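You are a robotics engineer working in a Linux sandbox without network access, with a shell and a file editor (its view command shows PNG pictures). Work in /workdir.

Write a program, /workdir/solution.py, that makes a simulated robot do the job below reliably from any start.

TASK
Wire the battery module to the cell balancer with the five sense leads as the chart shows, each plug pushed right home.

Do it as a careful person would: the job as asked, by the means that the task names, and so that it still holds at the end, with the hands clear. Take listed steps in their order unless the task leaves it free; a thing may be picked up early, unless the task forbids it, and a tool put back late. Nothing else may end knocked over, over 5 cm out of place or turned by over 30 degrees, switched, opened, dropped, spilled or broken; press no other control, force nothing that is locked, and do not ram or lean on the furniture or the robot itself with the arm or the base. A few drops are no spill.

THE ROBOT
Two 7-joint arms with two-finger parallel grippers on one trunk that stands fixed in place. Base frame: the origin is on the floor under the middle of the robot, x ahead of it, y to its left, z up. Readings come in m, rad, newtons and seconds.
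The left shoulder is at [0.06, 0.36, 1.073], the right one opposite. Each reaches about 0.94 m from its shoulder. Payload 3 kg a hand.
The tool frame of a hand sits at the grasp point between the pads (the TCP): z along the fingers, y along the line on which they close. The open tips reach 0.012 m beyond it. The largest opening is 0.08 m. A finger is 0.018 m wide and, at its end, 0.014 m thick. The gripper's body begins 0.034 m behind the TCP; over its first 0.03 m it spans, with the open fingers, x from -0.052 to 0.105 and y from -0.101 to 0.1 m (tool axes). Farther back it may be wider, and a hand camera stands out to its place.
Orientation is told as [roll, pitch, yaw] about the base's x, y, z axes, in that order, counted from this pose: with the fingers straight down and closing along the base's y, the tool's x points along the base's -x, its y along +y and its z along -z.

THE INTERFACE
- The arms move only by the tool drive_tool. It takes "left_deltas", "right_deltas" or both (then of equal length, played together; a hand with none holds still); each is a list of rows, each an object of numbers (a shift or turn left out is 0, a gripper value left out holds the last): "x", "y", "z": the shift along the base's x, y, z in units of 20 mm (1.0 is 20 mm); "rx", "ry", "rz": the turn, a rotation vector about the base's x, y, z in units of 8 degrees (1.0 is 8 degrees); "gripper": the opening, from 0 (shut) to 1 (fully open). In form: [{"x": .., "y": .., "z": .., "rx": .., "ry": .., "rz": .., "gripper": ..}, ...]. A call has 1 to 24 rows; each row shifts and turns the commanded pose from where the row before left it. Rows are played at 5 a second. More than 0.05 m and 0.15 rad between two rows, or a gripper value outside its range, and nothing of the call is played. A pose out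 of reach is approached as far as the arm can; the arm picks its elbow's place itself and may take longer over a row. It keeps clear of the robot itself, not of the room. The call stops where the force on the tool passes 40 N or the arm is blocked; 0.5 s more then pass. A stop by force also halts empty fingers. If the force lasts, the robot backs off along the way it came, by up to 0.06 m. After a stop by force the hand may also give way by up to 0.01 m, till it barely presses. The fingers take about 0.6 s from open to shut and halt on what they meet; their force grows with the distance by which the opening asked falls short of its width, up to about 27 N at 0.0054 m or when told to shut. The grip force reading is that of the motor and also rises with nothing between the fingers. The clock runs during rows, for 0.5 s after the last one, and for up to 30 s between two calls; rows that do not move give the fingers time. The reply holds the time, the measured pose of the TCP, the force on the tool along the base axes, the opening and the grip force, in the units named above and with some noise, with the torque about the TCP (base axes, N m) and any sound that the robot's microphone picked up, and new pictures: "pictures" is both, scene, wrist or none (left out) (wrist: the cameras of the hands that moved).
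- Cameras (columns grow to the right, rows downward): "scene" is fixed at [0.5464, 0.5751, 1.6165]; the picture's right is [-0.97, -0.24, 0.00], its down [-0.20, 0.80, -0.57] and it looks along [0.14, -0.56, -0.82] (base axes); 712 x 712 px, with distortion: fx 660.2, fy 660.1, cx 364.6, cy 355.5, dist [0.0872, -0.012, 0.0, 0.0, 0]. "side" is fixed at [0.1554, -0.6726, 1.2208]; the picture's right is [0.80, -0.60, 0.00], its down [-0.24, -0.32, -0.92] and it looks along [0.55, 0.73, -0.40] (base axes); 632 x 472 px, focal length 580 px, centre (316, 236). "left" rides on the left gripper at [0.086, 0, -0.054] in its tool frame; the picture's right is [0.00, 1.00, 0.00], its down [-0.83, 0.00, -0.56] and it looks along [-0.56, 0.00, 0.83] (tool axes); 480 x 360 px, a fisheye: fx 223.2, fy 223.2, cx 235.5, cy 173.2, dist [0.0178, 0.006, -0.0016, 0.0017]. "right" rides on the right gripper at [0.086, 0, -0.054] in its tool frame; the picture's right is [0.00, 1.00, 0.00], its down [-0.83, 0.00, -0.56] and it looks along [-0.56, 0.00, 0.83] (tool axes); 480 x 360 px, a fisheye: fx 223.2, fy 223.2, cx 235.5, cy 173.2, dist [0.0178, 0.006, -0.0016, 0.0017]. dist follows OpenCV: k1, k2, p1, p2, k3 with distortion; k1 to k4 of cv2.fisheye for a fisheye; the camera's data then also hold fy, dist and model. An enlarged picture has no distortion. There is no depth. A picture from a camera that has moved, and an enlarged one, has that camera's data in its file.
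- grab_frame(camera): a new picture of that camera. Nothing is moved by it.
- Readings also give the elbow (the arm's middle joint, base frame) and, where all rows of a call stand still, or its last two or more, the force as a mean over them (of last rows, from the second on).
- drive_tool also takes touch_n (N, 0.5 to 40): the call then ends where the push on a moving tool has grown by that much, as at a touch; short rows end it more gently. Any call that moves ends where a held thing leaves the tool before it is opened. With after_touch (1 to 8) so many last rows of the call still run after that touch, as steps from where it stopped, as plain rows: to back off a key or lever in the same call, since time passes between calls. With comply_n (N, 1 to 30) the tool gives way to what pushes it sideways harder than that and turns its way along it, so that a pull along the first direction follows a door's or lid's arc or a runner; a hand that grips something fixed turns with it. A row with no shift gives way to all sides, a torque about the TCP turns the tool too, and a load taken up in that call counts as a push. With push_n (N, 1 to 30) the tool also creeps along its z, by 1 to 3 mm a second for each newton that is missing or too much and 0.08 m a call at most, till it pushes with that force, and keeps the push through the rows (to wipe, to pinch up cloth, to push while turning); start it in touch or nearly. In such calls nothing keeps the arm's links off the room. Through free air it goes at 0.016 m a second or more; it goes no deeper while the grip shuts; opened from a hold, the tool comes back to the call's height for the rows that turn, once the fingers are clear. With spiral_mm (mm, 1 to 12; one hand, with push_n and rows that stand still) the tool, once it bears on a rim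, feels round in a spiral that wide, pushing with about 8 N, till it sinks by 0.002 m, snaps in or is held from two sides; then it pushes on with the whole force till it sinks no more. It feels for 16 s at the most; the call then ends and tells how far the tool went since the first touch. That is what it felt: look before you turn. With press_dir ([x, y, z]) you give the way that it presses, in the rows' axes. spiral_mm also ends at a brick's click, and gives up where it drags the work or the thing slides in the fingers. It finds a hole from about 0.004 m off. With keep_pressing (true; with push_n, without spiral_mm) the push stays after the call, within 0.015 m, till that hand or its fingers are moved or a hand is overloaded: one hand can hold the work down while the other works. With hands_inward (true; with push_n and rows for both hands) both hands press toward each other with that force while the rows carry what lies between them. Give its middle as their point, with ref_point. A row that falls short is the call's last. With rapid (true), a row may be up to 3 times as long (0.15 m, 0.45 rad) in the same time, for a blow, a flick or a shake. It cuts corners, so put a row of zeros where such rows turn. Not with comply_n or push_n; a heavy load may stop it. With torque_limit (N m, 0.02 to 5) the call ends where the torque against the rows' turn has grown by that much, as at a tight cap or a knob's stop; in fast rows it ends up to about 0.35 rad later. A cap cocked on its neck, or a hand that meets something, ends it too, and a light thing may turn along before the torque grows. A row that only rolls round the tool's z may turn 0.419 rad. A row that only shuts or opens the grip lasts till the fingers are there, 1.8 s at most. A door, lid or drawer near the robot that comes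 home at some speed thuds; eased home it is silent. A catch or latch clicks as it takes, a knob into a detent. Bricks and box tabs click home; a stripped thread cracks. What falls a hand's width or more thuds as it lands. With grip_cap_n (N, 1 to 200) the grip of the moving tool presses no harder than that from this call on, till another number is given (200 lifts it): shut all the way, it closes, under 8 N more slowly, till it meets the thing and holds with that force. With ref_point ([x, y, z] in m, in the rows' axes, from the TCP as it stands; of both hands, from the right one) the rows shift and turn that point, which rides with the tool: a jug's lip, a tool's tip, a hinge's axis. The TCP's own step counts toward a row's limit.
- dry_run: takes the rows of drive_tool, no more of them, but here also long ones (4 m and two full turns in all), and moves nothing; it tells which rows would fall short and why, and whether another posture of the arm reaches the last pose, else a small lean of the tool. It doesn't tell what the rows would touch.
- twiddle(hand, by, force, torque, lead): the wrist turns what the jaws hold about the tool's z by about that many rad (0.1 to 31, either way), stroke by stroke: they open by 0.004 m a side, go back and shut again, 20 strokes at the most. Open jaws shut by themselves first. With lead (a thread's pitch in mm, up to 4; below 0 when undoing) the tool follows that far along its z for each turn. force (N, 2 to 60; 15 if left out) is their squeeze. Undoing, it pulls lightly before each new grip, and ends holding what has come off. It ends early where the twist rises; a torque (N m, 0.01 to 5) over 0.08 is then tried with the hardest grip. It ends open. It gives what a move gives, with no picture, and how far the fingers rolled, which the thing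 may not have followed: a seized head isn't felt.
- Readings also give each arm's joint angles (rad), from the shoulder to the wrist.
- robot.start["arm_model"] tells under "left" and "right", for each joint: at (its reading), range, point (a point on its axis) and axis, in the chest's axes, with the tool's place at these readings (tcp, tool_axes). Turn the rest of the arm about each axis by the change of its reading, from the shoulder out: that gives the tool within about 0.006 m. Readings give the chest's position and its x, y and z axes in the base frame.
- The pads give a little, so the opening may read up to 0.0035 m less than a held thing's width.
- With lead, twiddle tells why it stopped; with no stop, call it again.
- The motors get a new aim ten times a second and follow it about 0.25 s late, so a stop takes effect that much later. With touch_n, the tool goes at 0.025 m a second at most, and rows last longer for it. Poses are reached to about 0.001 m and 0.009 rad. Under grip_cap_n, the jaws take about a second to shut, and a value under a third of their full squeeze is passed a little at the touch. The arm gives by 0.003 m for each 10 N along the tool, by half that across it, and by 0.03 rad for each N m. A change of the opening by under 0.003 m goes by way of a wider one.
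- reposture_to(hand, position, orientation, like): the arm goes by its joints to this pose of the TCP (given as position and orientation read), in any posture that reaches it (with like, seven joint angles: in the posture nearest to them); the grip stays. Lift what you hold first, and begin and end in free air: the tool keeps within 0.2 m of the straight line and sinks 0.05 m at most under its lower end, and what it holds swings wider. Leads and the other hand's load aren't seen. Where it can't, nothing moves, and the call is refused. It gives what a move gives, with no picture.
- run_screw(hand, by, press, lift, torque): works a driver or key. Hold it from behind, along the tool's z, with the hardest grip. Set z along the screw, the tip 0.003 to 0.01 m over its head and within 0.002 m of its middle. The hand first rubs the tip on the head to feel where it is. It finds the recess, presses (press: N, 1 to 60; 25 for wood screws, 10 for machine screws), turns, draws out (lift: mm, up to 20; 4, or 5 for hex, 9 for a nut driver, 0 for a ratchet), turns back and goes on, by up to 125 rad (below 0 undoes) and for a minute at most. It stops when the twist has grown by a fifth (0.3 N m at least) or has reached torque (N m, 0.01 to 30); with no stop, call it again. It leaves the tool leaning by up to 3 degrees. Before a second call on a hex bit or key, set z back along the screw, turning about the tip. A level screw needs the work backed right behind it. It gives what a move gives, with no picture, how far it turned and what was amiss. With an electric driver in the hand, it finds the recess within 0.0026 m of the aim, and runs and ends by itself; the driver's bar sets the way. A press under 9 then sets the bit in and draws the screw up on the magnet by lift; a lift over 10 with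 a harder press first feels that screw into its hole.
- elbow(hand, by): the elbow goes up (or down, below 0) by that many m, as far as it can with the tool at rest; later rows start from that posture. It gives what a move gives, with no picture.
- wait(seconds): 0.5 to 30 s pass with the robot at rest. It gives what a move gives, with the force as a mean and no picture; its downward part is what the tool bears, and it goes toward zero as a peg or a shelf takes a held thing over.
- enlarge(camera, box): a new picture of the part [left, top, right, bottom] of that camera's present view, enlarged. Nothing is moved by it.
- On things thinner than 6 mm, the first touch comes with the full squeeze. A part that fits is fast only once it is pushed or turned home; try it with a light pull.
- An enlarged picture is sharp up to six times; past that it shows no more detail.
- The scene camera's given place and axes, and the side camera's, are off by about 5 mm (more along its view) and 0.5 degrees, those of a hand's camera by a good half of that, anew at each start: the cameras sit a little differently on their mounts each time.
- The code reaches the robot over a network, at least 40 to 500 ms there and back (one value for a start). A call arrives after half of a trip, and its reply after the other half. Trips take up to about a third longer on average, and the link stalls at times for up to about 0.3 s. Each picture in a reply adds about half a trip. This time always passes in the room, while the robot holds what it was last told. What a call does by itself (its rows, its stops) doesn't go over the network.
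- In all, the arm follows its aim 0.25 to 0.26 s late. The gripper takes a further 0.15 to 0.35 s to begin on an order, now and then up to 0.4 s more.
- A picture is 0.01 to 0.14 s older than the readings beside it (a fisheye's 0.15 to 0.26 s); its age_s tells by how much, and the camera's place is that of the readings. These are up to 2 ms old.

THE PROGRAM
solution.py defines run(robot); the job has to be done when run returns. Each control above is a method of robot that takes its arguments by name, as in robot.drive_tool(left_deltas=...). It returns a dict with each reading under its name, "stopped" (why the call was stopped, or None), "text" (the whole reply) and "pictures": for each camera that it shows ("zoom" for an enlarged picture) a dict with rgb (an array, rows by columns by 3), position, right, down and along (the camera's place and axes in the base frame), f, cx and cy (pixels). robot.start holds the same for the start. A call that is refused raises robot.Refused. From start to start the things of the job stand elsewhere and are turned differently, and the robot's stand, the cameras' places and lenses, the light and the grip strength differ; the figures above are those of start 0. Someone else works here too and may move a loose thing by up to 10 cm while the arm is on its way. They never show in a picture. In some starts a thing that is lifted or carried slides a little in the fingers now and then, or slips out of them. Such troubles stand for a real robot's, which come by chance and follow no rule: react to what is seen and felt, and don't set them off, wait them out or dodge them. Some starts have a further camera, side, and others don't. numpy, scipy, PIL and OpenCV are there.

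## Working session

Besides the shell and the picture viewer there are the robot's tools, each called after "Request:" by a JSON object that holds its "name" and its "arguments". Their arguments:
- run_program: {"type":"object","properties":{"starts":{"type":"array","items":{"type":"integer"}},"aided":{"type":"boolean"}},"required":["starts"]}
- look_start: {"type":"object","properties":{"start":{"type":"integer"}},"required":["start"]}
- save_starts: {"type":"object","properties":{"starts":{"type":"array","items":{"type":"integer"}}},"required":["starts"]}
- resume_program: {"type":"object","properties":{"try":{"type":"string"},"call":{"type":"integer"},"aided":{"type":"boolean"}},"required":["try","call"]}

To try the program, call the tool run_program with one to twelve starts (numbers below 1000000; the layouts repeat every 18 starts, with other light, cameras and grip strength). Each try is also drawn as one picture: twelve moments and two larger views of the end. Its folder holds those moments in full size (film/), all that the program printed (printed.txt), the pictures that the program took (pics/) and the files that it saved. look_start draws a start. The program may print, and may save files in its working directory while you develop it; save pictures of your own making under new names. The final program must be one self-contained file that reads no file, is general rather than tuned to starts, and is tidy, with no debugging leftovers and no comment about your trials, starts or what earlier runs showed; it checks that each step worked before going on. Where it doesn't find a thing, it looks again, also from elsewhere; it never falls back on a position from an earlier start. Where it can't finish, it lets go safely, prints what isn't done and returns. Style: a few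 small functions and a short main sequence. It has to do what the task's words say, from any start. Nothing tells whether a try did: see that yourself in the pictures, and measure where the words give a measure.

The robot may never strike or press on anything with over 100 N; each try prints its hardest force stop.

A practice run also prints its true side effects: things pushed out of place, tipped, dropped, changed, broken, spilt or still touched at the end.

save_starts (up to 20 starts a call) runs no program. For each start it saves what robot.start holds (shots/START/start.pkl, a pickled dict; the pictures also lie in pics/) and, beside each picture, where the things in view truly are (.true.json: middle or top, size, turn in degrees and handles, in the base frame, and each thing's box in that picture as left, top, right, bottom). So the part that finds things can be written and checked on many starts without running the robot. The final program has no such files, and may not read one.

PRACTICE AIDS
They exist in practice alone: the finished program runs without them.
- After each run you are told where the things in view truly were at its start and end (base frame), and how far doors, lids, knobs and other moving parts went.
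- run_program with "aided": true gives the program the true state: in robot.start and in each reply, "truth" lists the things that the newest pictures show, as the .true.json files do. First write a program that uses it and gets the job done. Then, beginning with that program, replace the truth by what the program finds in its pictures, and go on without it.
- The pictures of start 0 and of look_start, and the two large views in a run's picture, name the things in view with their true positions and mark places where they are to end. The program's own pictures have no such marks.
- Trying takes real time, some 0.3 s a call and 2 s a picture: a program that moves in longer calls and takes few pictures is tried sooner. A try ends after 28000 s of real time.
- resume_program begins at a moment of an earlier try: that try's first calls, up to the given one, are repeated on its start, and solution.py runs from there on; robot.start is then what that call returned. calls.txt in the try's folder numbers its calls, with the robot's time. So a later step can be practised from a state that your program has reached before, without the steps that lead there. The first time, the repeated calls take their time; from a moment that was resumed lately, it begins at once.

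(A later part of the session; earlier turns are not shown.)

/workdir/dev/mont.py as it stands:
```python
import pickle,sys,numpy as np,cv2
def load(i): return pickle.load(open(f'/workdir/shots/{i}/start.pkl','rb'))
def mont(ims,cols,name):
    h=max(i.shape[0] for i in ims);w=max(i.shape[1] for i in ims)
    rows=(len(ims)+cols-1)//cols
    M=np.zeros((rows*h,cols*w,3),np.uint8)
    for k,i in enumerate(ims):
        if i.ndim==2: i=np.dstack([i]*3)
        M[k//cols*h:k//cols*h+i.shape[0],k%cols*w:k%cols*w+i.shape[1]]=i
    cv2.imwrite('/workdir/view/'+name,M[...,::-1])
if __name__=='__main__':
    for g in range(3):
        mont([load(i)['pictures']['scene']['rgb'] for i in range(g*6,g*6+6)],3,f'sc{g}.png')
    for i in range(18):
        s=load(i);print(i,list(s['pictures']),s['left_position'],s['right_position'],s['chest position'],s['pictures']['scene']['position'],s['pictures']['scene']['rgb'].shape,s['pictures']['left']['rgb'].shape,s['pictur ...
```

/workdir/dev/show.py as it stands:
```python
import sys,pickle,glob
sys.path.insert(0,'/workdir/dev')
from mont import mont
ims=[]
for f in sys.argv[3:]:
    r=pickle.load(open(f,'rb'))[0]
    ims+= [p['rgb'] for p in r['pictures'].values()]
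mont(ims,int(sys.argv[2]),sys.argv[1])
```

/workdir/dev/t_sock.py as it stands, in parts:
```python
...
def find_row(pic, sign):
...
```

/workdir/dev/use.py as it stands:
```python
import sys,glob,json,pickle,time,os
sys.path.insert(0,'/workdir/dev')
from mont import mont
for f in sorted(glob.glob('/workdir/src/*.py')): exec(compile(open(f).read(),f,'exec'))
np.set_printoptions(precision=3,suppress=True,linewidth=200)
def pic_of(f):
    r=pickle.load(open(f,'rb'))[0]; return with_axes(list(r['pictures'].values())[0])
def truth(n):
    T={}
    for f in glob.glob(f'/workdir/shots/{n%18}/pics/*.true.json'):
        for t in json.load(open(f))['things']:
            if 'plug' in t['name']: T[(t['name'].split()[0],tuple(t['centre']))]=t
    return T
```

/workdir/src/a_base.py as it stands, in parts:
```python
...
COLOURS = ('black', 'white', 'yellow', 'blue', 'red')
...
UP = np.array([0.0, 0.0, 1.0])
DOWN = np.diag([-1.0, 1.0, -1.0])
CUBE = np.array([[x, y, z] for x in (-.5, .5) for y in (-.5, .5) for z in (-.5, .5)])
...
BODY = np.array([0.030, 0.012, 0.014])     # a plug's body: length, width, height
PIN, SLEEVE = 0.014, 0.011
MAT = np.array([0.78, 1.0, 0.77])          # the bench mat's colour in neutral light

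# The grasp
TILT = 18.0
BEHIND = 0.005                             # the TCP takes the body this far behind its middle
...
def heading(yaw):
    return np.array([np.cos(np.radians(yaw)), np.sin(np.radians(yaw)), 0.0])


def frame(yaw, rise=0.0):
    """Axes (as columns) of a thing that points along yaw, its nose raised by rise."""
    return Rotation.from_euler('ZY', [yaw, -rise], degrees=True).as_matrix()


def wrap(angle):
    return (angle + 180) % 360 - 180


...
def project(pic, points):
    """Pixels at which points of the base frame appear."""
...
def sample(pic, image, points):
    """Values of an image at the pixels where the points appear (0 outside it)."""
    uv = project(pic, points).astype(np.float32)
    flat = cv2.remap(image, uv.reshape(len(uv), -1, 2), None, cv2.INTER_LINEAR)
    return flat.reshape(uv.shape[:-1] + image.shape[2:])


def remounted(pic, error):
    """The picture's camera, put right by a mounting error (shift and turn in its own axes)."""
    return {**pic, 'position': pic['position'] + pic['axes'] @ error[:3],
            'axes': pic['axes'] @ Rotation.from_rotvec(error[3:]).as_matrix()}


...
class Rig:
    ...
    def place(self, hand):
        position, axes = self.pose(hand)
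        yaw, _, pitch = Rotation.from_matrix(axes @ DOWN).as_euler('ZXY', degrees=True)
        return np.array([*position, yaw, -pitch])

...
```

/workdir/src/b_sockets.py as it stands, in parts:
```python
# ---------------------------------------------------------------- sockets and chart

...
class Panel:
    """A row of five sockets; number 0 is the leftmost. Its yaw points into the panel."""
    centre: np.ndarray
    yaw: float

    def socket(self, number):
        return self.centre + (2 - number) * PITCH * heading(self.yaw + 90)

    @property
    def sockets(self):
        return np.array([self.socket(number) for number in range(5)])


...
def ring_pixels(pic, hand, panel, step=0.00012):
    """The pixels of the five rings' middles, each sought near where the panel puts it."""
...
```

```bash
cd /workdir; cat > dev/t1.py <<'E'
from use import *
for s in range(31,40):
    d=f'/workdir/runs/009_start{s}/'
    cal=pickle.load(open(d+'cal.pkl','rb'))
    for k,(h,ns) in enumerate((('left',(5,8,11)),('right',(6,9,12)))):
        pics=[pic_of(d+f'p{n:03d}.pkl') for n in ns]
        P=Panel(**cal[k]); e=cal[2][h]
        seen=[ring_pixels(remounted(p,e),h,P) for p in pics]
        def misses(v):
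            so=Panel(v[:3],v[3]).sockets
            return np.ravel([project(remounted(p,v[4:10]),so)-uv for p,uv in zip(pics,seen)])
        r=optimize.least_squares(misses,np.r_[P.centre,P.yaw,e],x_scale=[1e-3]*3+[1]+[1e-3]*6)
        sd=np.sqrt(np.diag(np.linalg.inv(r.jac.T@r.jac)))*0.15
        print(s,h[0],(P.centre*1e3).round(1),round(P.yaw,2),(e*1e3).round(1),'| free',(r.x[:3]*1e3).round(1),(r.x[4:]*1e3).round(1),round(r.fun.std(),2))
    if s==31: print(sd*1e3)
r=pickle.load(open(d+'p005.pkl','rb')); print({k:v for k,v in r[0]['pictures']['zoom'].items() if k!='rgb'}); print(r[0]['text']); print(r[0].keys())
E
cd dev; python3 t1.py; cat ../runs/009_start37/log.txt | grep drive
```

```text
31 l [772.6 275.1 791.6] 0.09 [ 1.1 -1.7 -3.   2.4 -0.5 -0.9] | free [772.6 275.  791.6] [ 1.4 -1.6 -3.1  2.4 -1.5  0.4] 0.05
31 r [774.4 -25.9 789.9] 0.04 [-1.9 -0.5  0.3 -1.6  1.  -0.1] | free [774.4 -25.9 789.9] [-2.  -0.6  0.3 -1.9  1.3 -0.7] 0.12
[ 0.051  0.089  0.16  93.959  0.265  0.288  0.15   0.787  1.003  1.242]
32 l [773.1 225.6 790.6] 0.0 [ 5.1  0.8  5.  -8.  -1.9 -2.7] | free [773.1 225.6 790.6] [ 5.4  0.8  5.  -8.  -3.  -2.4] 0.07
32 r [771.9 -72.6 790.2] -0.0 [ 2.8  1.2  0.6 -0.9 -4.7  0.5] | free [772.  -72.6 790.2] [ 2.9  1.3  0.6 -1.  -5.2  1.4] 0.06
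33 l [773.1 274.4 790. ] -0.36 [ 0.4 -1.7 -1.5  4.1 -7.8 -0.2] | free [773.1 274.4 790.1] [ 0.5 -1.7 -1.6  4.1 -8.   0. ] 0.2
33 r [771.4 -26.  790.6] -0.36 [ 1.3 -1.4 -2.4 -3.3 -1.7  5.2] | free [771.4 -26.  790.7] [ 1.2 -1.1 -2.5 -2.5 -1.4  5.2] 0.13
34 l [773.  175.5 791.3] 0.33 [-0.8 -0.8 -2.4 -1.1  4.6 -3.8] | free [773.  175.5 791.3] [-0.9 -0.8 -2.4 -1.1  4.9 -4.3] 0.08
34 r [ 774.3 -125.9  790.2] 0.0 [ 0.5 -1.7 -0.5  2.2 -0.7  2.3] | free [ 774.4 -125.9  790.2] [ 0.6 -1.7 -0.6  2.1 -1.2  2.7] 0.1
35 l [773.3 373.8 790.6] -0.12 [-2.5 -1.2 -1.5  3.4  2.1 -0.2] | free [773.4 373.8 790.6] [-2.8 -1.2 -1.5  3.2  3.1 -0.9] 0.18
35 r [771.2  74.3 790.2] -0.08 [-1.6 -1.6 -0.6 -5.   3.6 -0.2] | free [771.1  74.4 790.1] [-1.9 -1.8 -0.6 -5.3  5.1 -2. ] 0.13
36 l [773.1 174.4 790.8] 0.23 [-1.8 -0.1 -2.7 -3.2 11.2 -3.7] | free [773.2 174.4 790.9] [-2.2 -0.1 -2.7 -3.2 12.8 -6.4] 0.2
36 r [ 774.5 -125.3  789.1] -0.18 [-0.2 -0.4  4.6 -9.8 -7.8 -1.7] | free [ 776.3 -127.3  788. ] [ 10.6  -4.9  13.7 -33.3 -52.4  17.3] 4.08
37 l [772.4 374.8 791.6] -0.83 [  6.4   1.4  -3.6   1.5 -28.5  11.1] | free [772.3 374.8 791.4] [  9.3   1.5  -4.    2.5 -38.3  22.8] 0.72
37 r [771.7  76.7 788.9] 0.01 [ 1.6 -0.7 -0.3 -4.   4.6 -1.1] | free [771.6  76.7 788.9] [ 0.5 -0.9 -0.4 -4.6  8.5 -4.2] 0.38
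38 l [773.4 373.9 793. ] -0.19 [-1.3  0.6 -2.2 -0.9  2.8 -2.5] | free [773.4 373.9 792.9] [-1.7  0.2 -2.1 -1.9  4.3 -2.9] 0.29
38 r [774.6  72.6 789.9] -0.26 [-2.4  0.4  5.6 -1.8  8.8  5.1] | free [774.6  72.6 789.8] [-2.5  0.1  5.8 -2.3  9.6  4.6] 0.16
39 l [772.6 274.8 791. ] -0.07 [ 1.   2.1 -2.4 -1.4  2.3  2. ] | free [772.7 274.8 791. ] [ 1.3  2.1 -2.3 -1.4  1.4  2.6] 0.12
39 r [774.5 -26.1 790.3] -0.01 [-1.   0.1 -1.2 -7.8 -3.5  1.1] | free [774.5 -26.  790.2] [-1.1  0.  -1.1 -7.9 -2.9 -0.3] 0.11
{'position': array([0.588, 0.4  , 0.91 ]), 'right': array([ 0.573,  0.82 , -0.004]), 'down': array([ 0.501, -0.346,  0.793]), 'along': array([ 0.649, -0.456, -0.609]), 'f': 587.8, 'cx': 217.8, 'cy': 145.6, 'age_s': 0.246}
2.63 times; it has an f, cx and cy of its own
dict_keys(['stopped', 'text', '2.63 times; it has an f, cx and cy of its own', 'pictures'])
1 2.0 drive l 7 [0.5876, 0.3217, 0.9312] [0.0, -10.0, 0.1] F [0.4, -0.6, 1.2] w 0.0217 q [-0.1, 0.1, 0.1, 2.4, -0.1, 0.5, 0.1]
1 2.0 drive r 7 [0.5908, -0.0821, 0.93] [0.2, -10.0, -0.2] F [-0.3, 0.1, -0.4] w 0.0221 q [0.4, 0.3, 0.1, 2.1, -0.2, 0.6, 0.6]
4 4.8 drive l 7 [0.6763, 0.4448, 0.8838] [-0.2, -18.0, -35.0] F [-0.4, 0.7, 0.2] w 0.0217 q [-0.5, 0.4, 0.3, 2.1, 0.2, 0.4, -1.0]
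4 4.8 drive r 7 [0.6661, 0.0031, 0.884] [-0.4, -18.1, 35.3] F [0.1, -0.7, -0.4] w 0.0221 q [0.3, 0.6, 0.2, 1.8, -0.2, 0.4, 0.1]
7 7.7 drive l 10 [0.6731, 0.3392, 0.8859] [0.3, -18.1, 24.8] F [0.4, 0.1, -0.2] w 0.0217 q [0.4, 0.4, -0.4, 2.2, -0.1, 0.3, 0.6]
7 7.7 drive r 10 [0.668, 0.1068, 0.8865] [0.2, -17.9, -25.0] F [0.0, 0.2, -0.6] w 0.0221 q [0.8, 0.8, -0.2, 1.3, -0.2, 0.8, 1.3]
10 9.5 drive l 7 [0.7142, 0.374, 0.9586] [0.0, 10.2, -0.2] F [0.9, 0.4, -0.8] w 0.0217 q [0.1, 0.5, -0.2, 1.6, 0.1, 1.2, -0.1]
10 9.5 drive r 7 [0.7055, 0.0734, 0.9535] [0.1, 7.8, -2.0] F [0.4, -0.2, 0.0] w 0.0221 q [0.5, 1.2, 0.1, 0.5, 0.0, 1.6, 0.6]
13 13.2 drive l 6 [0.5913, 0.4735, 0.9281] [-0.1, -10.0, 0.2] F [-0.3, -0.1, -0.2] w 0.0217 q [0.0, 0.1, -0.2, 2.4, 0.1, 0.5, -0.3]
13 13.2 drive r 6 [0.6184, 0.0474, 1.0806] [-0.3, -27.9, 0.1] F [0.3, -0.4, -0.9] w 0.0221 q [0.7, 0.3, -0.1, 1.8, -0.4, 0.7, 1.0]
15 14.8 drive r 5 [0.5889, -0.0212, 0.9319] [0.3, -10.2, -0.1] F [-0.2, 0.2, -0.6] w 0.0221 q [0.6, 0.3, -0.0, 2.0, -0.2, 0.6, 0.7]
```

```bash
cd /workdir; python3 dev/show.py a.png 4 runs/009_start3*/p014.pkl runs/009_start36/p0{06,09,12}.pkl
```

```text
(no output)
```

View /workdir/view/a.png

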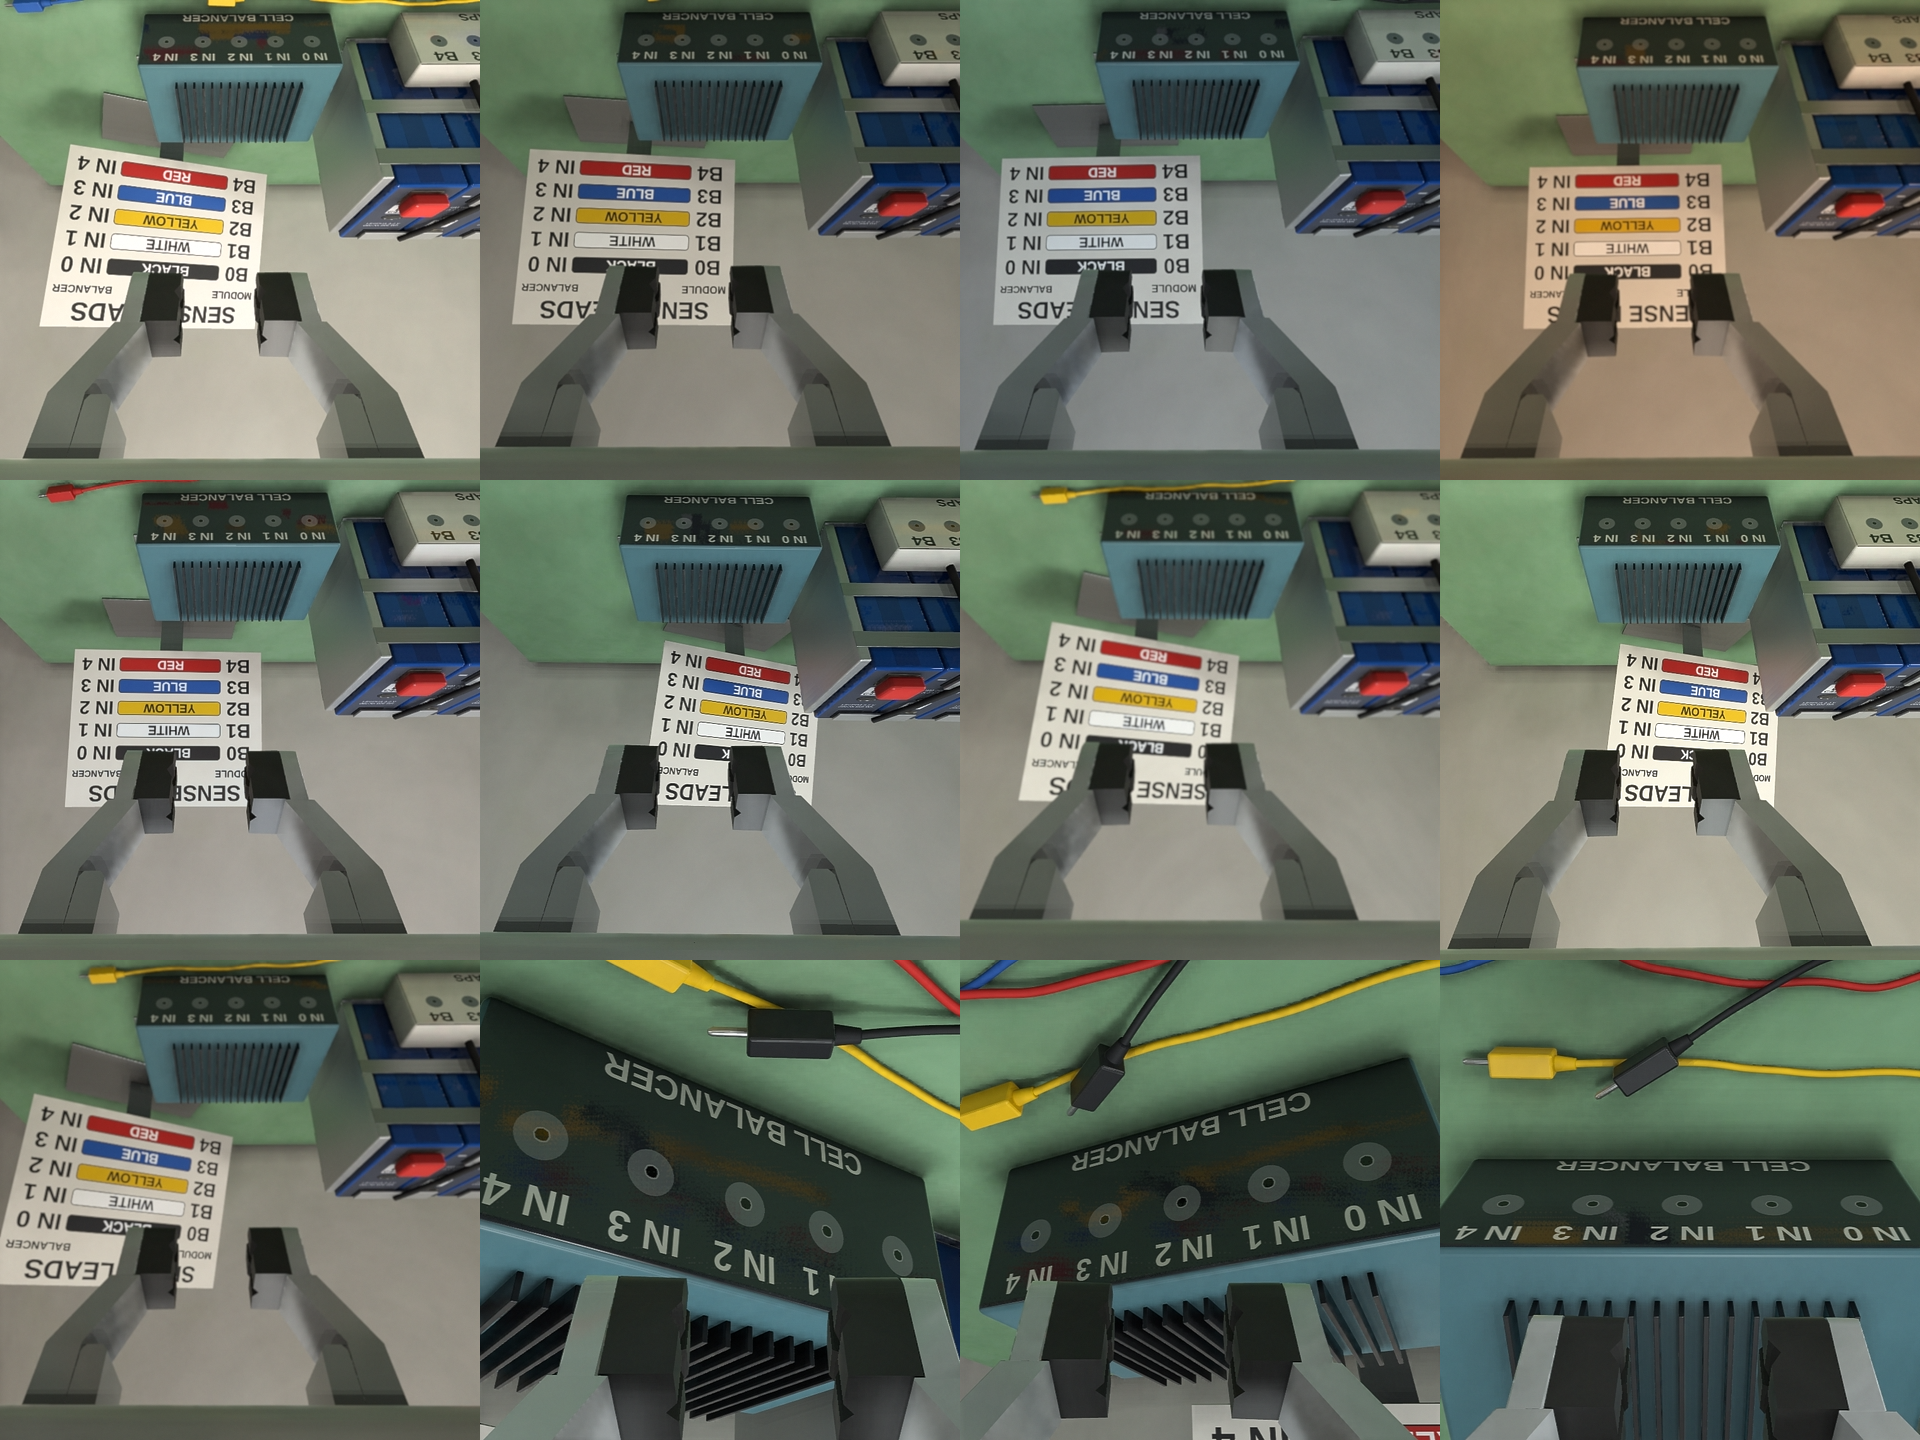

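```bash
cd /workdir; cat > dev/t3.py <<'E'
from use import *
YM={0:.175,1:.375,2:.375,3:.275,9:.275,10:.275,11:.275,12:.325,13:.275,14:.225,15:.275,16:.175,17:.375}
from t_sock import find_row
for s in range(22,27):
    P=pickle.load(open(f'/workdir/runs/006_start{s}/v1.pkl','rb'))[0]['pictures']
    YM[s-18]=round((find_row(P['left'],-1)[2]-0.025)/0.05)*0.05+0.025
pickle.dump(YM,open('ym.pkl','wb'))
def box(lo,hi,step=0.006):
    g=np.stack(np.meshgrid(*[np.linspace(a,b,int((b-a)/step)+2) for a,b in zip(lo,hi)]),-1).reshape(-1,3)
    return g[((g==lo)|(g==hi)).any(1)]
def hand_pts(w):
    B=[((-.028,-.101,-.13),(.028,.101,-.034)),((-.052,-.02,-.08),(-.028,.02,-.04)),((.03,-.014,-.068),(.1,.014,-.04)),((-.05,-.05,-.25),(.05,.05,-.11)),
       ((-.009,-w/2-.015,-.006),(.009,w/2+.015,.012)),((-.01,-w/2-.024,-.034),(.01,w/2+.024,-.006))]
    return np.vstack([box(*b) for b in B])
HP={w:hand_pts(w) for w in (.022,.04)}
def clear(place,ym,w=.022):
    p=HP[w]@(frame(*place[3:])@DOWN).T+place[:3]
    best=1
    for o,lo,hi in [(ym,(0,-.11,-1),(.03,.11,.085)),(ym,(.03,-.157,-1),(.21,.157,.23)),(ym-.3,(0,-.11,-1),(.14,.11,.085)),(ym-.3,(.02,-.08,-1),(.14,.08,.1))]:
        q=p-(.773,o,.74); d=np.maximum(lo-q,q-hi)
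        best=min(best,(np.linalg.norm(np.maximum(d,0),axis=1)+np.minimum(d.max(1),0)).min())
    return best
for n in range(18):
    ym=YM[n]; out=[]
    for (c,p),t in sorted(truth(n).items()):
        L=p[1]>ym-0.1; p=np.array(p)
        yaw=wrap(t['yaw']-90) if L else wrap(t['yaw']+90)
        def ok(m,tilt=18,back=BEHIND,w=.022): return clear(np.r_[p-back*heading(yaw)+UP*.012,yaw+m,tilt],ym,w)>0.004
        sg=-1 if L else 1
        ms=[m for m in (0,15,30,45,60,75) if ok(sg*m) or ok(-sg*m)]
        if not ms or ms[0]>0:
            out.append(f"{c[:3]}{'RL'[int(L)]}({(0.773-p[0])*1e3:.0f},{(p[1]-ym+(0 if L else .3))*1e3:.0f},{yaw:.0f}) m={ms[0] if ms else '--'}"+(' rev' if ok(180,20,-.005) else '')+(' neg' if ok(0,-30) else '')+(' len' if ok(sg*90,20,0,.04) else ''))
    print(n,round(ym,3),' | '.join(out))
E
cd dev; python3 t3.py
```

```text
0 0.175 blaR(51,-20,-58) m=45 | redL(80,74,85) m=60 len | yelR(53,-78,-91) m=75 len | yelL(42,166,89) m=-- len
1 0.375 blaL(2,192,78) m=-- rev len | redL(65,-46,91) m=60 len | yelL(57,66,106) m=-- len | yelR(-3,-174,-86) m=-- rev neg
2 0.375 redR(87,-131,-92) m=30 rev neg len | redL(65,112,88) m=75 len | yelR(61,-31,-96) m=75 len | yelL(3,210,84) m=-- rev neg
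3 0.275 blaL(89,152,84) m=45 rev neg len | redL(83,-18,80) m=45 len | yelL(33,88,93) m=-- | yelR(4,-155,-87) m=-- rev
4 0.275 blaR(26,19,-93) m=-- | blaL(1,262,87) m=15 rev neg len | bluL(27,-9,92) m=-- | redL(74,25,92) m=60 len | yelR(51,-57,-94) m=-- len | yelL(47,183,91) m=-- rev neg len
5 0.225 blaR(29,28,-91) m=-- | blaL(20,271,89) m=15 rev neg len | redL(93,-7,101) m=60 len | yelR(48,-54,-84) m=75 len | yelL(33,189,89) m=-- rev neg len
6 0.325 blaL(33,62,88) m=-- | redL(78,-38,83) m=45 len | yelL(64,178,90) m=75 rev neg len | yelR(60,-65,-90) m=75 len
7 0.375 redL(76,49,93) m=60 len | yelR(59,-75,-97) m=75 len | yelL(-4,162,70) m=--
8 0.375 blaR(110,7,-99) m=15 rev neg len | blaL(19,242,80) m=75 rev neg len | redR(85,-126,-91) m=60 rev neg len | redL(76,110,88) m=60 len | yelR(46,-79,-95) m=-- len | yelL(-4,163,82) m=--
9 0.275 redL(96,45,97) m=45 len | yelL(64,204,91) m=45 rev neg len | yelR(51,-40,-89) m=75 len
10 0.275 blaR(101,-36,-89) m=30 len | redL(22,-41,63) m=-- | yelR(47,-62,-92) m=-- len | yelL(32,177,92) m=-- rev neg len
11 0.275 redL(79,118,85) m=60 len | yelL(35,86,92) m=-- | yelR(16,-158,-88) m=-- rev neg
12 0.325 redR(37,-164,-80) m=75 rev neg len | yelR(32,-68,-84) m=--
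13 0.275 bluL(39,6,101) m=-- | redR(60,-101,-94) m=75 len | redL(19,141,88) m=-- len | yelR(23,-21,-93) m=-- | yelL(2,222,88) m=-- rev neg len
14 0.225 blaL(11,162,78) m=-- len | redL(86,49,92) m=60 len | yelL(72,176,95) m=75 rev neg len | yelR(28,-66,-85) m=--
15 0.275 blaR(32,-13,-94) m=-- | blaL(-9,230,84) m=-- rev neg len | bluR(101,-70,-83) m=30 len | redL(75,38,90) m=60 len | yelR(54,-133,-91) m=75 rev neg len | yelL(47,111,89) m=75 len
16 0.175 redR(81,-129,-94) m=30 rev neg len | redL(64,101,91) m=75 len | yelR(58,-52,-88) m=75 len
17 0.375 bluL(104,13,91) m=30 len | redR(2,-203,-82) m=60 rev neg | yelL(67,168,96) m=75 rev neg len | yelR(51,-75,-88) m=75 len
```

```bash
cd /workdir; cat > src/c_plugs.py <<'E'
# ---------------------------------------------------------------- colours and the chart

def ramp(value, low, high):
    return np.clip((value - low) / (high - low), 0, 1).astype(np.float32)


def tints(rgb):
    """Redness and blueness against green, and brightness, all as logarithms."""
    r, g, b = np.moveaxis(np.log(rgb.astype(np.float32) + 6), -1, 0)
    return r - g, b - g, np.log(rgb.mean(-1, dtype=np.float32) + 6)


def colour_maps(pic):
    """For each lead colour, how much (0 to 1) each pixel has it, judged against the mat around it."""
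    red, blue, light = tints(cv2.GaussianBlur(pic['rgb'], (0, 0), 0.6))
    mat = np.log(MAT[[0, 2]])
    for reach in (0.25, 0.12, 0.08):
        on_mat = (np.hypot(red - mat[0], blue - mat[1]) < reach) & (red + blue < -0.25)
        if on_mat.any():
            mat = np.median(red[on_mat]), np.median(blue[on_mat])
    usual = np.median(light[on_mat] if on_mat.any() else light)
    weight = (on_mat & (light > usual - 0.6)).astype(np.float32)
    total, count = (cv2.blur(layer, (91, 91)) for layer in ((light - usual) * weight, weight))
    red, blue, light = red - mat[0], blue - mat[1], light - usual - total / (count + 0.02)
    plain = ramp(np.maximum(abs(red - blue), red - 0.15), 0.45, 0.25)
    grey = ramp(np.minimum(red, blue), 0.05, 0.17)
    return {'black': np.maximum(ramp(light, -0.35, -0.8), grey * ramp(light, -0.05, -0.25)) * plain,
            'white': grey * ramp(light, -0.4, -0.2) * plain,
            'yellow': ramp(-blue, 0.2, 0.7) * ramp(red + blue, 0.6, 0.3),
            'blue': ramp(blue - red, 0.25, 0.65),
            'red': ramp(red, 0.35, 0.95) * ramp(red + blue, 0.3, 0.6)}


def read_chart(pic, distance=0.5):
    """The colours of the chart's rows from the top down, or None. The yellow bar gives their shape."""
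    maps, light = colour_maps(pic), tints(pic['rgb'])[2]
    blobs, count = ndimage.label(ndimage.binary_fill_holes(maps['yellow'] > 0.5))
    best = (0.45, None)
    for blob in range(1, count + 1):
        v, u = np.nonzero(blobs == blob)
        if not 400 < len(u) < 20000:
            continue
        rays = np.column_stack([(u - pic['cx']) / pic['f'], (v - pic['cy']) / pic['f'], u * 0 + 1]) @ pic['axes'].T
        bar = pic['position'] + rays * distance / rays[:, :1]
        for pitch in np.arange(0.02, 0.06, 0.001):
            rows = bar + np.arange(4, -5, -1)[:, None, None] * pitch * UP
            lettered = sample(pic, light, rows).std(1) > 0.08
            share = np.array([sample(pic, maps[colour], rows).mean(1) * lettered for colour in COLOURS]).T
            for five in (share[first:first + 5] for first in range(5)):
                if len(set(five.argmax(1))) == 5 and five.max(1).min() > best[0]:
                    best = (five.max(1).min(), [COLOURS[i] for i in five.argmax(1)])
    return best[1]


# ---------------------------------------------------------------- plugs

@dataclass
class Plug:
    """A plug's colour, the middle of its body and the way that its pin points."""
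    colour: str
    centre: np.ndarray
    yaw: float
    rise: float = 0.0

    def at(self, offset):
        return self.centre + np.asarray(offset) @ frame(self.yaw, self.rise).T

    @property
    def parts(self):
        """The corners of its body and of the sleeve behind it."""
        return self.at(CUBE * BODY), self.at(CUBE * [SLEEVE, 0.0055, 0.0055] - [(BODY[0] + SLEEVE) / 2, 0, 0])


def in_sight(pic, points, solids):
    """Which points the camera sees, clear of the picture's edge, the fingers and the solids."""
    uv, (_, down, along) = project(pic, points), np.moveaxis((points - pic['position']) @ pic['axes'], -1, 0)
    seen = ((uv > 1) & (uv < np.array(pic['rgb'].shape[1::-1]) - 2)).all(-1) & (down < 0.25 * along)
    for panel, low, high in solids:
        eye = panel.local(pic['position'])
        enter, leave = np.sort([(np.add(side, pad) - eye) / (panel.local(points) - eye + 1e-12)
                                for side, pad in ((low, -0.002), (high, 0.002))], 0)
        seen &= enter.max(-1).clip(0) > leave.min(-1).clip(max=1)
    return seen


def fit_plug(pic, image, trust, plug, spread):
    """The plug moved, within a spread (along, across, up, yaw, rise), till its outline fits the image.

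    trust tells for points how far the image counts there. Also gives the mismatch that is left.
    """
    def moved(v):
        v = v * spread
        return Plug(plug.colour, plug.at(v[:3]), plug.yaw + v[3], plug.rise + v[4])

    def outside(candidate, spots):
        distances = []
        for corners in candidate.parts:
            seen = (corners - pic['position']) @ view
            seen = seen[:, 1:] * depth / seen[:, :1]
            hull = seen[cv2.convexHull(seen.astype(np.float32), returnPoints=False).ravel()]
            normals = (np.roll(hull, -1, 0) - hull) @ [[0, -1], [1, 0]]
            normals /= np.linalg.norm(normals, axis=1, keepdims=True) + 1e-12
            distances.append((spots @ normals.T - (hull * normals).sum(1)).max(1))
        return np.minimum(*distances)

    def misses(v):
        drawn = 0.5 - 0.5 * np.tanh((outside(moved(v[:5]), grid[near]) - v[5] * 0.0003) / blur)
        return np.r_[(drawn - shown[near]) * weight[near], v]

    ray = plug.centre - pic['position']
    depth = np.linalg.norm(ray)
    view = frame(np.degrees(np.arctan2(ray[1], ray[0])), np.degrees(np.arcsin(ray[2] / depth)))
    grid = np.mgrid[-45:46, -45:46].reshape(2, -1).T * 0.0007
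    points = plug.centre + grid @ view[:, 1:].T
    shown, weight = sample(pic, image, points), trust(points)
    blur, v = max(0.0007, 1.2 * depth / pic['f']), np.zeros(6)
    for band in (0.008, 0.004):
        near = outside(moved(v[:5]), grid) < band
        fit = optimize.least_squares(misses, v, loss='soft_l1', diff_step=None, max_nfev=12)
        v = fit.x
    return moved(v[:5]), np.sqrt(np.sum(fit.fun[:-6] ** 2) / (np.sum(weight[near] ** 2) + 1e-9))


def tail(pic, image, plug):
    """How plainly a sleeve and a lead leave the plug's rear."""
    sleeve = plug.at(np.outer(np.linspace(-0.019, -0.026, 8), [1, 0, 0]))
    fan = sleeve[-1] + np.array([np.outer(np.linspace(0.004, 0.024, 12), -heading(plug.yaw + turn) - 0.1 * UP)
                                 for turn in range(-48, 49, 6)])
    return sample(pic, image, sleeve).mean() + sample(pic, image, fan).mean(1).max()


def blobs_like_plugs(footprint, step):
    """Cells of a view from above where a body-sized patch stands alone, each with its direction."""
    x, y = np.mgrid[-10:11, -10:11] * step
    scores = []
    for yaw in range(0, 180, 15):
        along, across = abs(np.tensordot(frame(yaw)[:2, :2].T, [x, y], 1))
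        body, sides = (along < 0.013) & (across < 0.0045), (along < 0.013) & (abs(across - 0.012) < 0.002)
        scores.append(cv2.filter2D(footprint, -1, body / body.sum() - 1.2 * sides / sides.sum()))
    score = np.max(scores, 0)
    peaks = np.argwhere((score > 0.45) & (score == ndimage.maximum_filter(score, 13)))
    return [(i, j, 15 * np.argmax(scores, 0)[i, j]) for i, j in sorted(peaks.tolist(), key=lambda p: -score[tuple(p)])]


def find_plugs(pic, middle, size, solids, colours=COLOURS, step=0.002):
    """The plugs that lie on a patch of the bench, the best match first."""
    xs, ys = (np.arange(-half, half, step) for half in np.divide(size, 2))
    grid = middle + np.stack(np.meshgrid(xs, ys, [0.0], indexing='ij'), -1)[:, :, 0]
    maps, seen, found = colour_maps(pic), in_sight(pic, grid + 0.007 * UP, solids), []
    for colour in colours:
        image = maps[colour]
        others = np.max([maps[c] for c in COLOURS[2:] if c != colour], 0)
        footprint = np.minimum(*(sample(pic, image, grid + z * UP) for z in (0.002, 0.013))) * seen
        for i, j, yaw in blobs_like_plugs(footprint, step)[:4]:
            plug = Plug(colour, grid[i, j] + BODY[2] / 2 * UP, yaw)
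            for _ in range(2):
                ways = [Plug(colour, plug.centre, wrap(plug.yaw + turn)) for turn in (0, 180)]
                plug, mismatch = fit_plug(pic, image, lambda p: in_sight(pic, p, solids) * (1 - sample(pic, others, p)),
                                          max(ways, key=lambda way: tail(pic, image, way)), [0.005, 0.005, 0.0005, 15, 1.5])
            found.append((mismatch, plug))
    return sorted(found, key=lambda pair: pair[0])
E
python3 - <<'E'
import re
s=open('/workdir/src/b_sockets.py').read()
s=s.replace('''    @property
    def sockets''','''    def local(self, points):
        return (points - self.centre) @ frame(self.yaw)

    @property
    def sockets''')
s=s.replace('# ---------------------------------------------------------------- sockets and chart','# ---------------------------------------------------------------- sockets')
open('/workdir/src/b_sockets.py','w').write(s)
s=open('/workdir/src/a_base.py').read()
s=s.replace('''
# The grasp''','''SHAPES = {                                 # boxes round each device, from its middle socket (x leads into it)
    'module': [((0, -0.11, -0.05), (0.03, 0.11, 0.035)), ((0.03, -0.157, -0.05), (0.21, 0.157, 0.18))],
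    'balancer': [((0, -0.11, -0.05), (0.14, 0.11, 0.035)), ((0.02, -0.08, 0), (0.14, 0.08, 0.05))]}

# The grasp''')
open('/workdir/src/a_base.py','w').write(s)
E
cat > dev/t4.py <<'E'
from use import *
for d in sorted(glob.glob('/workdir/runs/00[89]_start*')):
    s=int(d.split('start')[1]); cal=pickle.load(open(d+'/cal.pkl','rb'))
    P={'module':Panel(**cal[0]),'balancer':Panel(**cal[1])}
    solids=[(P[k],*b) for k in P for b in SHAPES[k]]
    t0=time.time(); print(s,read_chart(pic_of(d+'/p014.pkl')),round(time.time()-t0,2))
    T=truth(s)
    for h,n in (('left',16),('right',17)):
        pic=remounted(pic_of(d+f'/p{n:03d}.pkl'),cal[2][h]); pan=P['module' if h=='left' else 'balancer']
        t0=time.time()
        F=find_plugs(pic,np.array([pan.centre[0]-0.08,pic['position'][1],pan.centre[2]-0.05]),(0.36,0.6),solids)
        out=[]
        for m,p in F:
            c=[(np.linalg.norm(np.array(k[1])[:2]-p.centre[:2]),k,t) for k,t in T.items() if k[0]==p.colour]
            dd,k,t=min(c,key=lambda a:a[0])
            if dd>0.02: out.append(f'FALSE {p.colour} {p.centre} {m:.2f}'); continue
            L=k[1][1]==max(q[1][1][1] for q in c); yaw=wrap(t['yaw']-90) if L else wrap(t['yaw']+90)
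            e=(p.centre-(np.array(k[1])-0.002*heading(yaw)))@frame(yaw)*1e3
            out.append(f'{p.colour[:3]}{"RL"[L]} {e[0]:.0f},{e[1]:.0f},{e[2]:.0f},{wrap(p.yaw-yaw):.0f}° {m:.2f}')
        print('  ',h[0],round(time.time()-t0,1),' | '.join(out))
E
cd dev; python3 t4.py
```

```text
27 ['yellow', 'blue', 'red', 'white', 'black'] 0.12
   l 3.7 FALSE white [0.52  0.128 0.747] 0.05 | yelL -2,2,0,-1° 0.10 | FALSE white [0.52  0.618 0.747] 0.11 | redL -1,0,0,-0° 0.11 | blaL -2,2,0,-1° 0.14 | bluL -2,-0,0,-2° 0.15 | FALSE black [0.526 0.226 0.747] 0.16 | whiL -0,-0,0,-1° 0.16 | FALSE black [0.523 0.337 0.748] 0.22 | FALSE black [0.524 0.382 0.748] 0.24
   r 3.5 FALSE black [0.804 0.156 0.747] 0.06 | FALSE white [ 0.52  -0.387  0.747] 0.09 | yelR -0,2,-0,-1° 0.10 | redR -1,1,-0,2° 0.11 | blaR 1,1,-0,-0° 0.14 | bluR -1,2,-0,0° 0.14 | FALSE black [ 0.525 -0.199  0.747] 0.14 | FALSE white [0.522 0.153 0.747] 0.17 | whiR -1,2,-0,1° 0.19 | FALSE black [ 0.515 -0.416  0.747] 0.27
28 None 0.18
   l 3.0 FALSE black [0.521 0.091 0.749] 0.05 | FALSE black [0.523 0.37  0.749] 0.06 | yelL -1,-1,2,-5° 0.11 | FALSE black [0.51  0.664 0.749] 0.12 | redL 0,-2,2,0° 0.13 | blaL -2,1,2,-1° 0.15 | bluL -1,-1,2,0° 0.16 | whiL -0,-2,2,-1° 0.18 | FALSE white [0.521 0.638 0.749] 0.25 | FALSE white [0.517 0.118 0.749] 0.30
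   r 3.8 yelR -1,-0,-1,-0° 0.13 | redR -1,-1,-1,1° 0.14 | FALSE black [0.799 0.157 0.746] 0.14 | blaR -1,-2,-1,1° 0.14 | FALSE black [0.521 0.137 0.746] 0.15 | bluR -1,-0,-1,2° 0.15 | whiR -2,1,-1,1° 0.17 | FALSE white [ 0.522 -0.386  0.746] 0.18 | FALSE white [ 0.506 -0.192  0.746] 0.19 | FALSE black [ 0.525 -0.244  0.746] 0.19 | FALSE white [0.522 0.16  0.746] 0.26
29 ['black', 'white', 'yellow', 'blue', 'red'] 0.22
   l 3.8 FALSE black [0.521 0.417 0.746] 0.04 | FALSE black [0.523 0.321 0.746] 0.04 | FALSE black [0.523 0.371 0.746] 0.06 | FALSE white [0.517 0.612 0.746] 0.08 | yelL -0,1,-1,1° 0.12 | redL -1,2,-1,-3° 0.12 | FALSE white [0.519 0.125 0.746] 0.13 | bluL -3,-1,-1,-1° 0.15 | blaL -2,5,-1,0° 0.15 | whiL 0,1,-1,-1° 0.17 | FALSE blue [0.558 0.147 0.746] 0.27
   r 3.3 FALSE white [0.522 0.143 0.747] 0.07 | FALSE black [0.799 0.148 0.747] 0.09 | yelR -1,-0,0,5° 0.12 | FALSE black [ 0.521 -0.242  0.747] 0.14 | redR -1,-1,0,1° 0.15 | bluR -2,-1,0,0° 0.15 | whiR -1,0,0,0° 0.17 | blaR 1,-0,0,2° 0.18 | FALSE black [0.526 0.095 0.747] 0.19
30 None 0.16
   l 3.6 FALSE black [0.521 0.436 0.746] 0.04 | FALSE black [0.502 0.701 0.746] 0.06 | FALSE white [0.518 0.667 0.746] 0.07 | FALSE white [0.518 0.177 0.746] 0.10 | yelL 0,1,-1,-3° 0.13 | redL 0,1,-1,-0° 0.14 | bluL 1,1,-1,-0° 0.16 | blaL -0,2,-1,-1° 0.17 | whiL 1,1,-1,-1° 0.19 | FALSE black [0.527 0.268 0.746] 0.20
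   r 3.6 redR 0,1,0,3° 0.11 | FALSE white [ 0.519 -0.332  0.747] 0.11 | yelR 0,3,0,9° 0.12 | FALSE black [0.776 0.113 0.747] 0.13 | blaR 0,-0,0,1° 0.14 | FALSE black [0.525 0.145 0.747] 0.14 | bluR -2,1,0,0° 0.15 | FALSE white [0.522 0.19  0.747] 0.15 | whiR -0,2,0,1° 0.17 | FALSE black [ 0.527 -0.176  0.747] 0.29
31 ['black', 'white', 'yellow', 'blue', 'red'] 0.22
   l 4.3 FALSE black [0.521 0.086 0.749] 0.08 | yelL -2,2,2,-2° 0.11 | redL -1,1,2,-5° 0.13 | blaL -2,2,2,0° 0.14 | FALSE black [0.799 0.142 0.749] 0.15 | bluL -1,2,2,-0° 0.16 | whiL 0,0,2,-1° 0.16 | FALSE black [0.798 0.399 0.749] 0.24
   r 4.1 FALSE black [ 0.524 -0.251  0.747] 0.10 | FALSE black [0.8   0.15  0.747] 0.12 | redR 1,1,-0,-2° 0.12 | blaR 1,0,-0,0° 0.13 | bluR 1,1,-0,1° 0.13 | FALSE black [0.522 0.058 0.747] 0.14 | yelR 0,5,-0,7° 0.15 | whiR -1,2,-0,1° 0.18
32 ['black', 'white', 'yellow', 'blue', 'red'] 0.18
   l 2.5 FALSE black [0.521 0.113 0.748] 0.08 | FALSE black [0.522 0.081 0.748] 0.11 | yelL -0,1,1,-3° 0.12 | blaL -1,1,1,-1° 0.12 | redL -0,0,1,-2° 0.14 | bluL -0,1,1,1° 0.15 | whiL 0,0,1,-1° 0.17
   r 4.5 FALSE black [0.521 0.067 0.747] 0.06 | FALSE black [ 0.522 -0.296  0.747] 0.12 | redR -2,-2,0,2° 0.13 | yelR -3,0,0,8° 0.13 | blaR -1,-3,0,0° 0.15 | bluR -3,-1,0,1° 0.16 | whiR -2,-1,0,1° 0.18 | FALSE black [ 0.834 -0.188  0.747] 0.18
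33 ['black', 'white', 'yellow', 'blue', 'red'] 0.24
   l 4.5 redL -2,0,-0,-2° 0.12 | FALSE white [0.504 0.182 0.747] 0.13 | yelL -2,1,-0,1° 0.13 | blaL -4,2,0,-0° 0.13 | bluL -2,0,0,-1° 0.16 | whiL 1,0,0,-1° 0.18 | FALSE black [0.523 0.121 0.747] 0.22 | FALSE black [0.765 0.369 0.747] 0.32 | FALSE black [0.763 0.326 0.747] 0.36
   r 4.2 FALSE black [0.801 0.15  0.748] 0.08 | yelR 1,-3,1,3° 0.11 | redR 1,-3,1,1° 0.12 | FALSE black [0.521 0.083 0.748] 0.13 | blaR 1,-2,1,1° 0.13 | FALSE white [ 0.516 -0.38   0.748] 0.14 | bluR 1,-2,1,0° 0.15 | whiR 0,-2,1,2° 0.17 | FALSE black [ 0.524 -0.241  0.748] 0.31
34 ['black', 'white', 'yellow', 'blue', 'red'] 0.23
   l 3.7 yelL -0,1,1,-3° 0.10 | FALSE black [ 0.832 -0.014  0.748] 0.13 | FALSE black [0.524 0.055 0.748] 0.13 | redL -0,1,1,1° 0.13 | bluL -0,2,1,-1° 0.15 | whiL 0,1,1,-1° 0.17 | FALSE black [0.525 0.029 0.748] 0.18 | blaL 1,3,1,3° 0.19
   r 5.3 yelR 2,1,0,1° 0.11 | redR 1,1,0,7° 0.13 | FALSE black [0.799 0.048 0.747] 0.13 | blaR 1,-0,0,1° 0.13 | FALSE black [ 0.524 -0.023  0.747] 0.14 | bluR 0,1,0,-0° 0.15 | whiR 1,2,0,1° 0.18 | FALSE black [ 0.525 -0.343  0.747] 0.18 | FALSE white [0.57  0.045 0.747] 0.26
35 ['black', 'white', 'yellow', 'blue', 'red'] 0.22
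   l 4.3 yelL -2,0,0,-4° 0.11 | bluL -1,-1,0,1° 0.14 | blaL -2,1,1,-1° 0.15 | whiL -1,-1,1,-1° 0.17 | redL -4,-1,-0,1° 0.18 | FALSE black [0.803 0.496 0.748] 0.19 | FALSE black [0.524 0.239 0.748] 0.20
   r 3.1 FALSE black [0.8   0.247 0.747] 0.07 | FALSE black [0.519 0.15  0.747] 0.09 | yelR 1,-2,0,-2° 0.11 | redR 0,-2,0,1° 0.13 | blaR 1,-3,0,-1° 0.14 | bluR 1,-2,0,2° 0.15 | whiR -1,-1,0,1° 0.17 | FALSE black [ 0.769 -0.001  0.747] 0.22
36 ['black', 'white', 'yellow', 'blue', 'red'] 0.14
   l 3.8 yelL -1,1,1,-3° 0.11 | redL -1,0,1,0° 0.15 | blaL -1,2,1,-1° 0.16 | bluL -2,-0,1,-1° 0.17 | FALSE black [0.52  0.564 0.748] 0.17 | FALSE black [0.523 0.01  0.748] 0.17 | whiL -1,0,1,0° 0.18
   r 4.3 FALSE black [0.802 0.054 0.746] 0.12 | yelR 0,2,-1,-0° 0.14 | redR -1,1,-1,2° 0.14 | FALSE black [0.522 0.065 0.746] 0.15 | bluR -0,0,-1,-0° 0.15 | whiR -1,2,-1,1° 0.17 | FALSE black [ 0.837 -0.241  0.746] 0.17 | blaR 2,5,-6,4° 0.21
37 ['black', 'white', 'yellow', 'blue', 'red'] 0.41
   l 7.3 FALSE white [0.51  0.187 0.749] 0.07 | redL -3,2,2,-1° 0.12 | FALSE black [0.517 0.248 0.749] 0.12 | blaL -5,0,2,-1° 0.13 | yelL -3,1,2,-2° 0.14 | whiL 1,-2,2,-2° 0.15 | FALSE black [0.517 0.237 0.749] 0.15 | bluL 0,0,2,-3° 0.15 | FALSE black [0.802 0.495 0.749] 0.27
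   r 4.9 FALSE black [ 0.518 -0.29   0.746] 0.08 | FALSE black [0.801 0.252 0.746] 0.10 | blaR -1,-4,-1,0° 0.11 | yelR -3,-1,-1,4° 0.11 | redR -3,-2,-1,2° 0.12 | bluR -2,-2,-1,0° 0.16 | FALSE black [ 0.522 -0.133  0.746] 0.17 | whiR -3,-2,-1,2° 0.19 | FALSE blue [0.53  0.178 0.746] 0.27 | FALSE white [ 0.522 -0.283  0.746] 0.28
38 ['black', 'white', 'yellow', 'blue', 'red'] 0.13
   l 4.7 yelL -2,0,3,-2° 0.11 | redL -2,0,3,-7° 0.12 | FALSE black [0.522 0.703 0.75 ] 0.14 | FALSE black [0.831 0.183 0.75 ] 0.15 | FALSE black [0.523 0.242 0.75 ] 0.15 | blaL -3,1,3,-0° 0.15 | bluL -1,-0,3,-2° 0.16 | whiL -0,-1,3,-1° 0.16
   r 6.4 FALSE black [0.524 0.206 0.747] 0.07 | yelR 1,2,-0,2° 0.11 | redR 3,2,-0,6° 0.13 | blaR 2,1,-0,1° 0.14 | bluR 1,2,-0,0° 0.15 | FALSE black [ 0.525 -0.138  0.747] 0.15 | FALSE black [ 0.837 -0.042  0.747] 0.16 | whiR -3,3,-2,0° 0.21
39 ['black', 'white', 'yellow', 'blue', 'red'] 0.74
   l 3.9 yelL -1,1,1,1° 0.12 | redL -1,1,1,-1° 0.12 | bluL -1,1,1,1° 0.14 | blaL -1,2,1,-1° 0.15 | whiL -1,0,1,-0° 0.17 | FALSE black [0.802 0.4   0.748] 0.25
   r 4.4 FALSE black [0.523 0.114 0.747] 0.10 | FALSE black [0.798 0.156 0.747] 0.10 | yelR 1,2,0,4° 0.12 | bluR 0,2,0,1° 0.15 | redR -0,2,0,1° 0.15 | FALSE black [ 0.523 -0.239  0.747] 0.15 | blaR 2,-2,0,0° 0.19 | whiR -0,3,0,2° 0.20
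```

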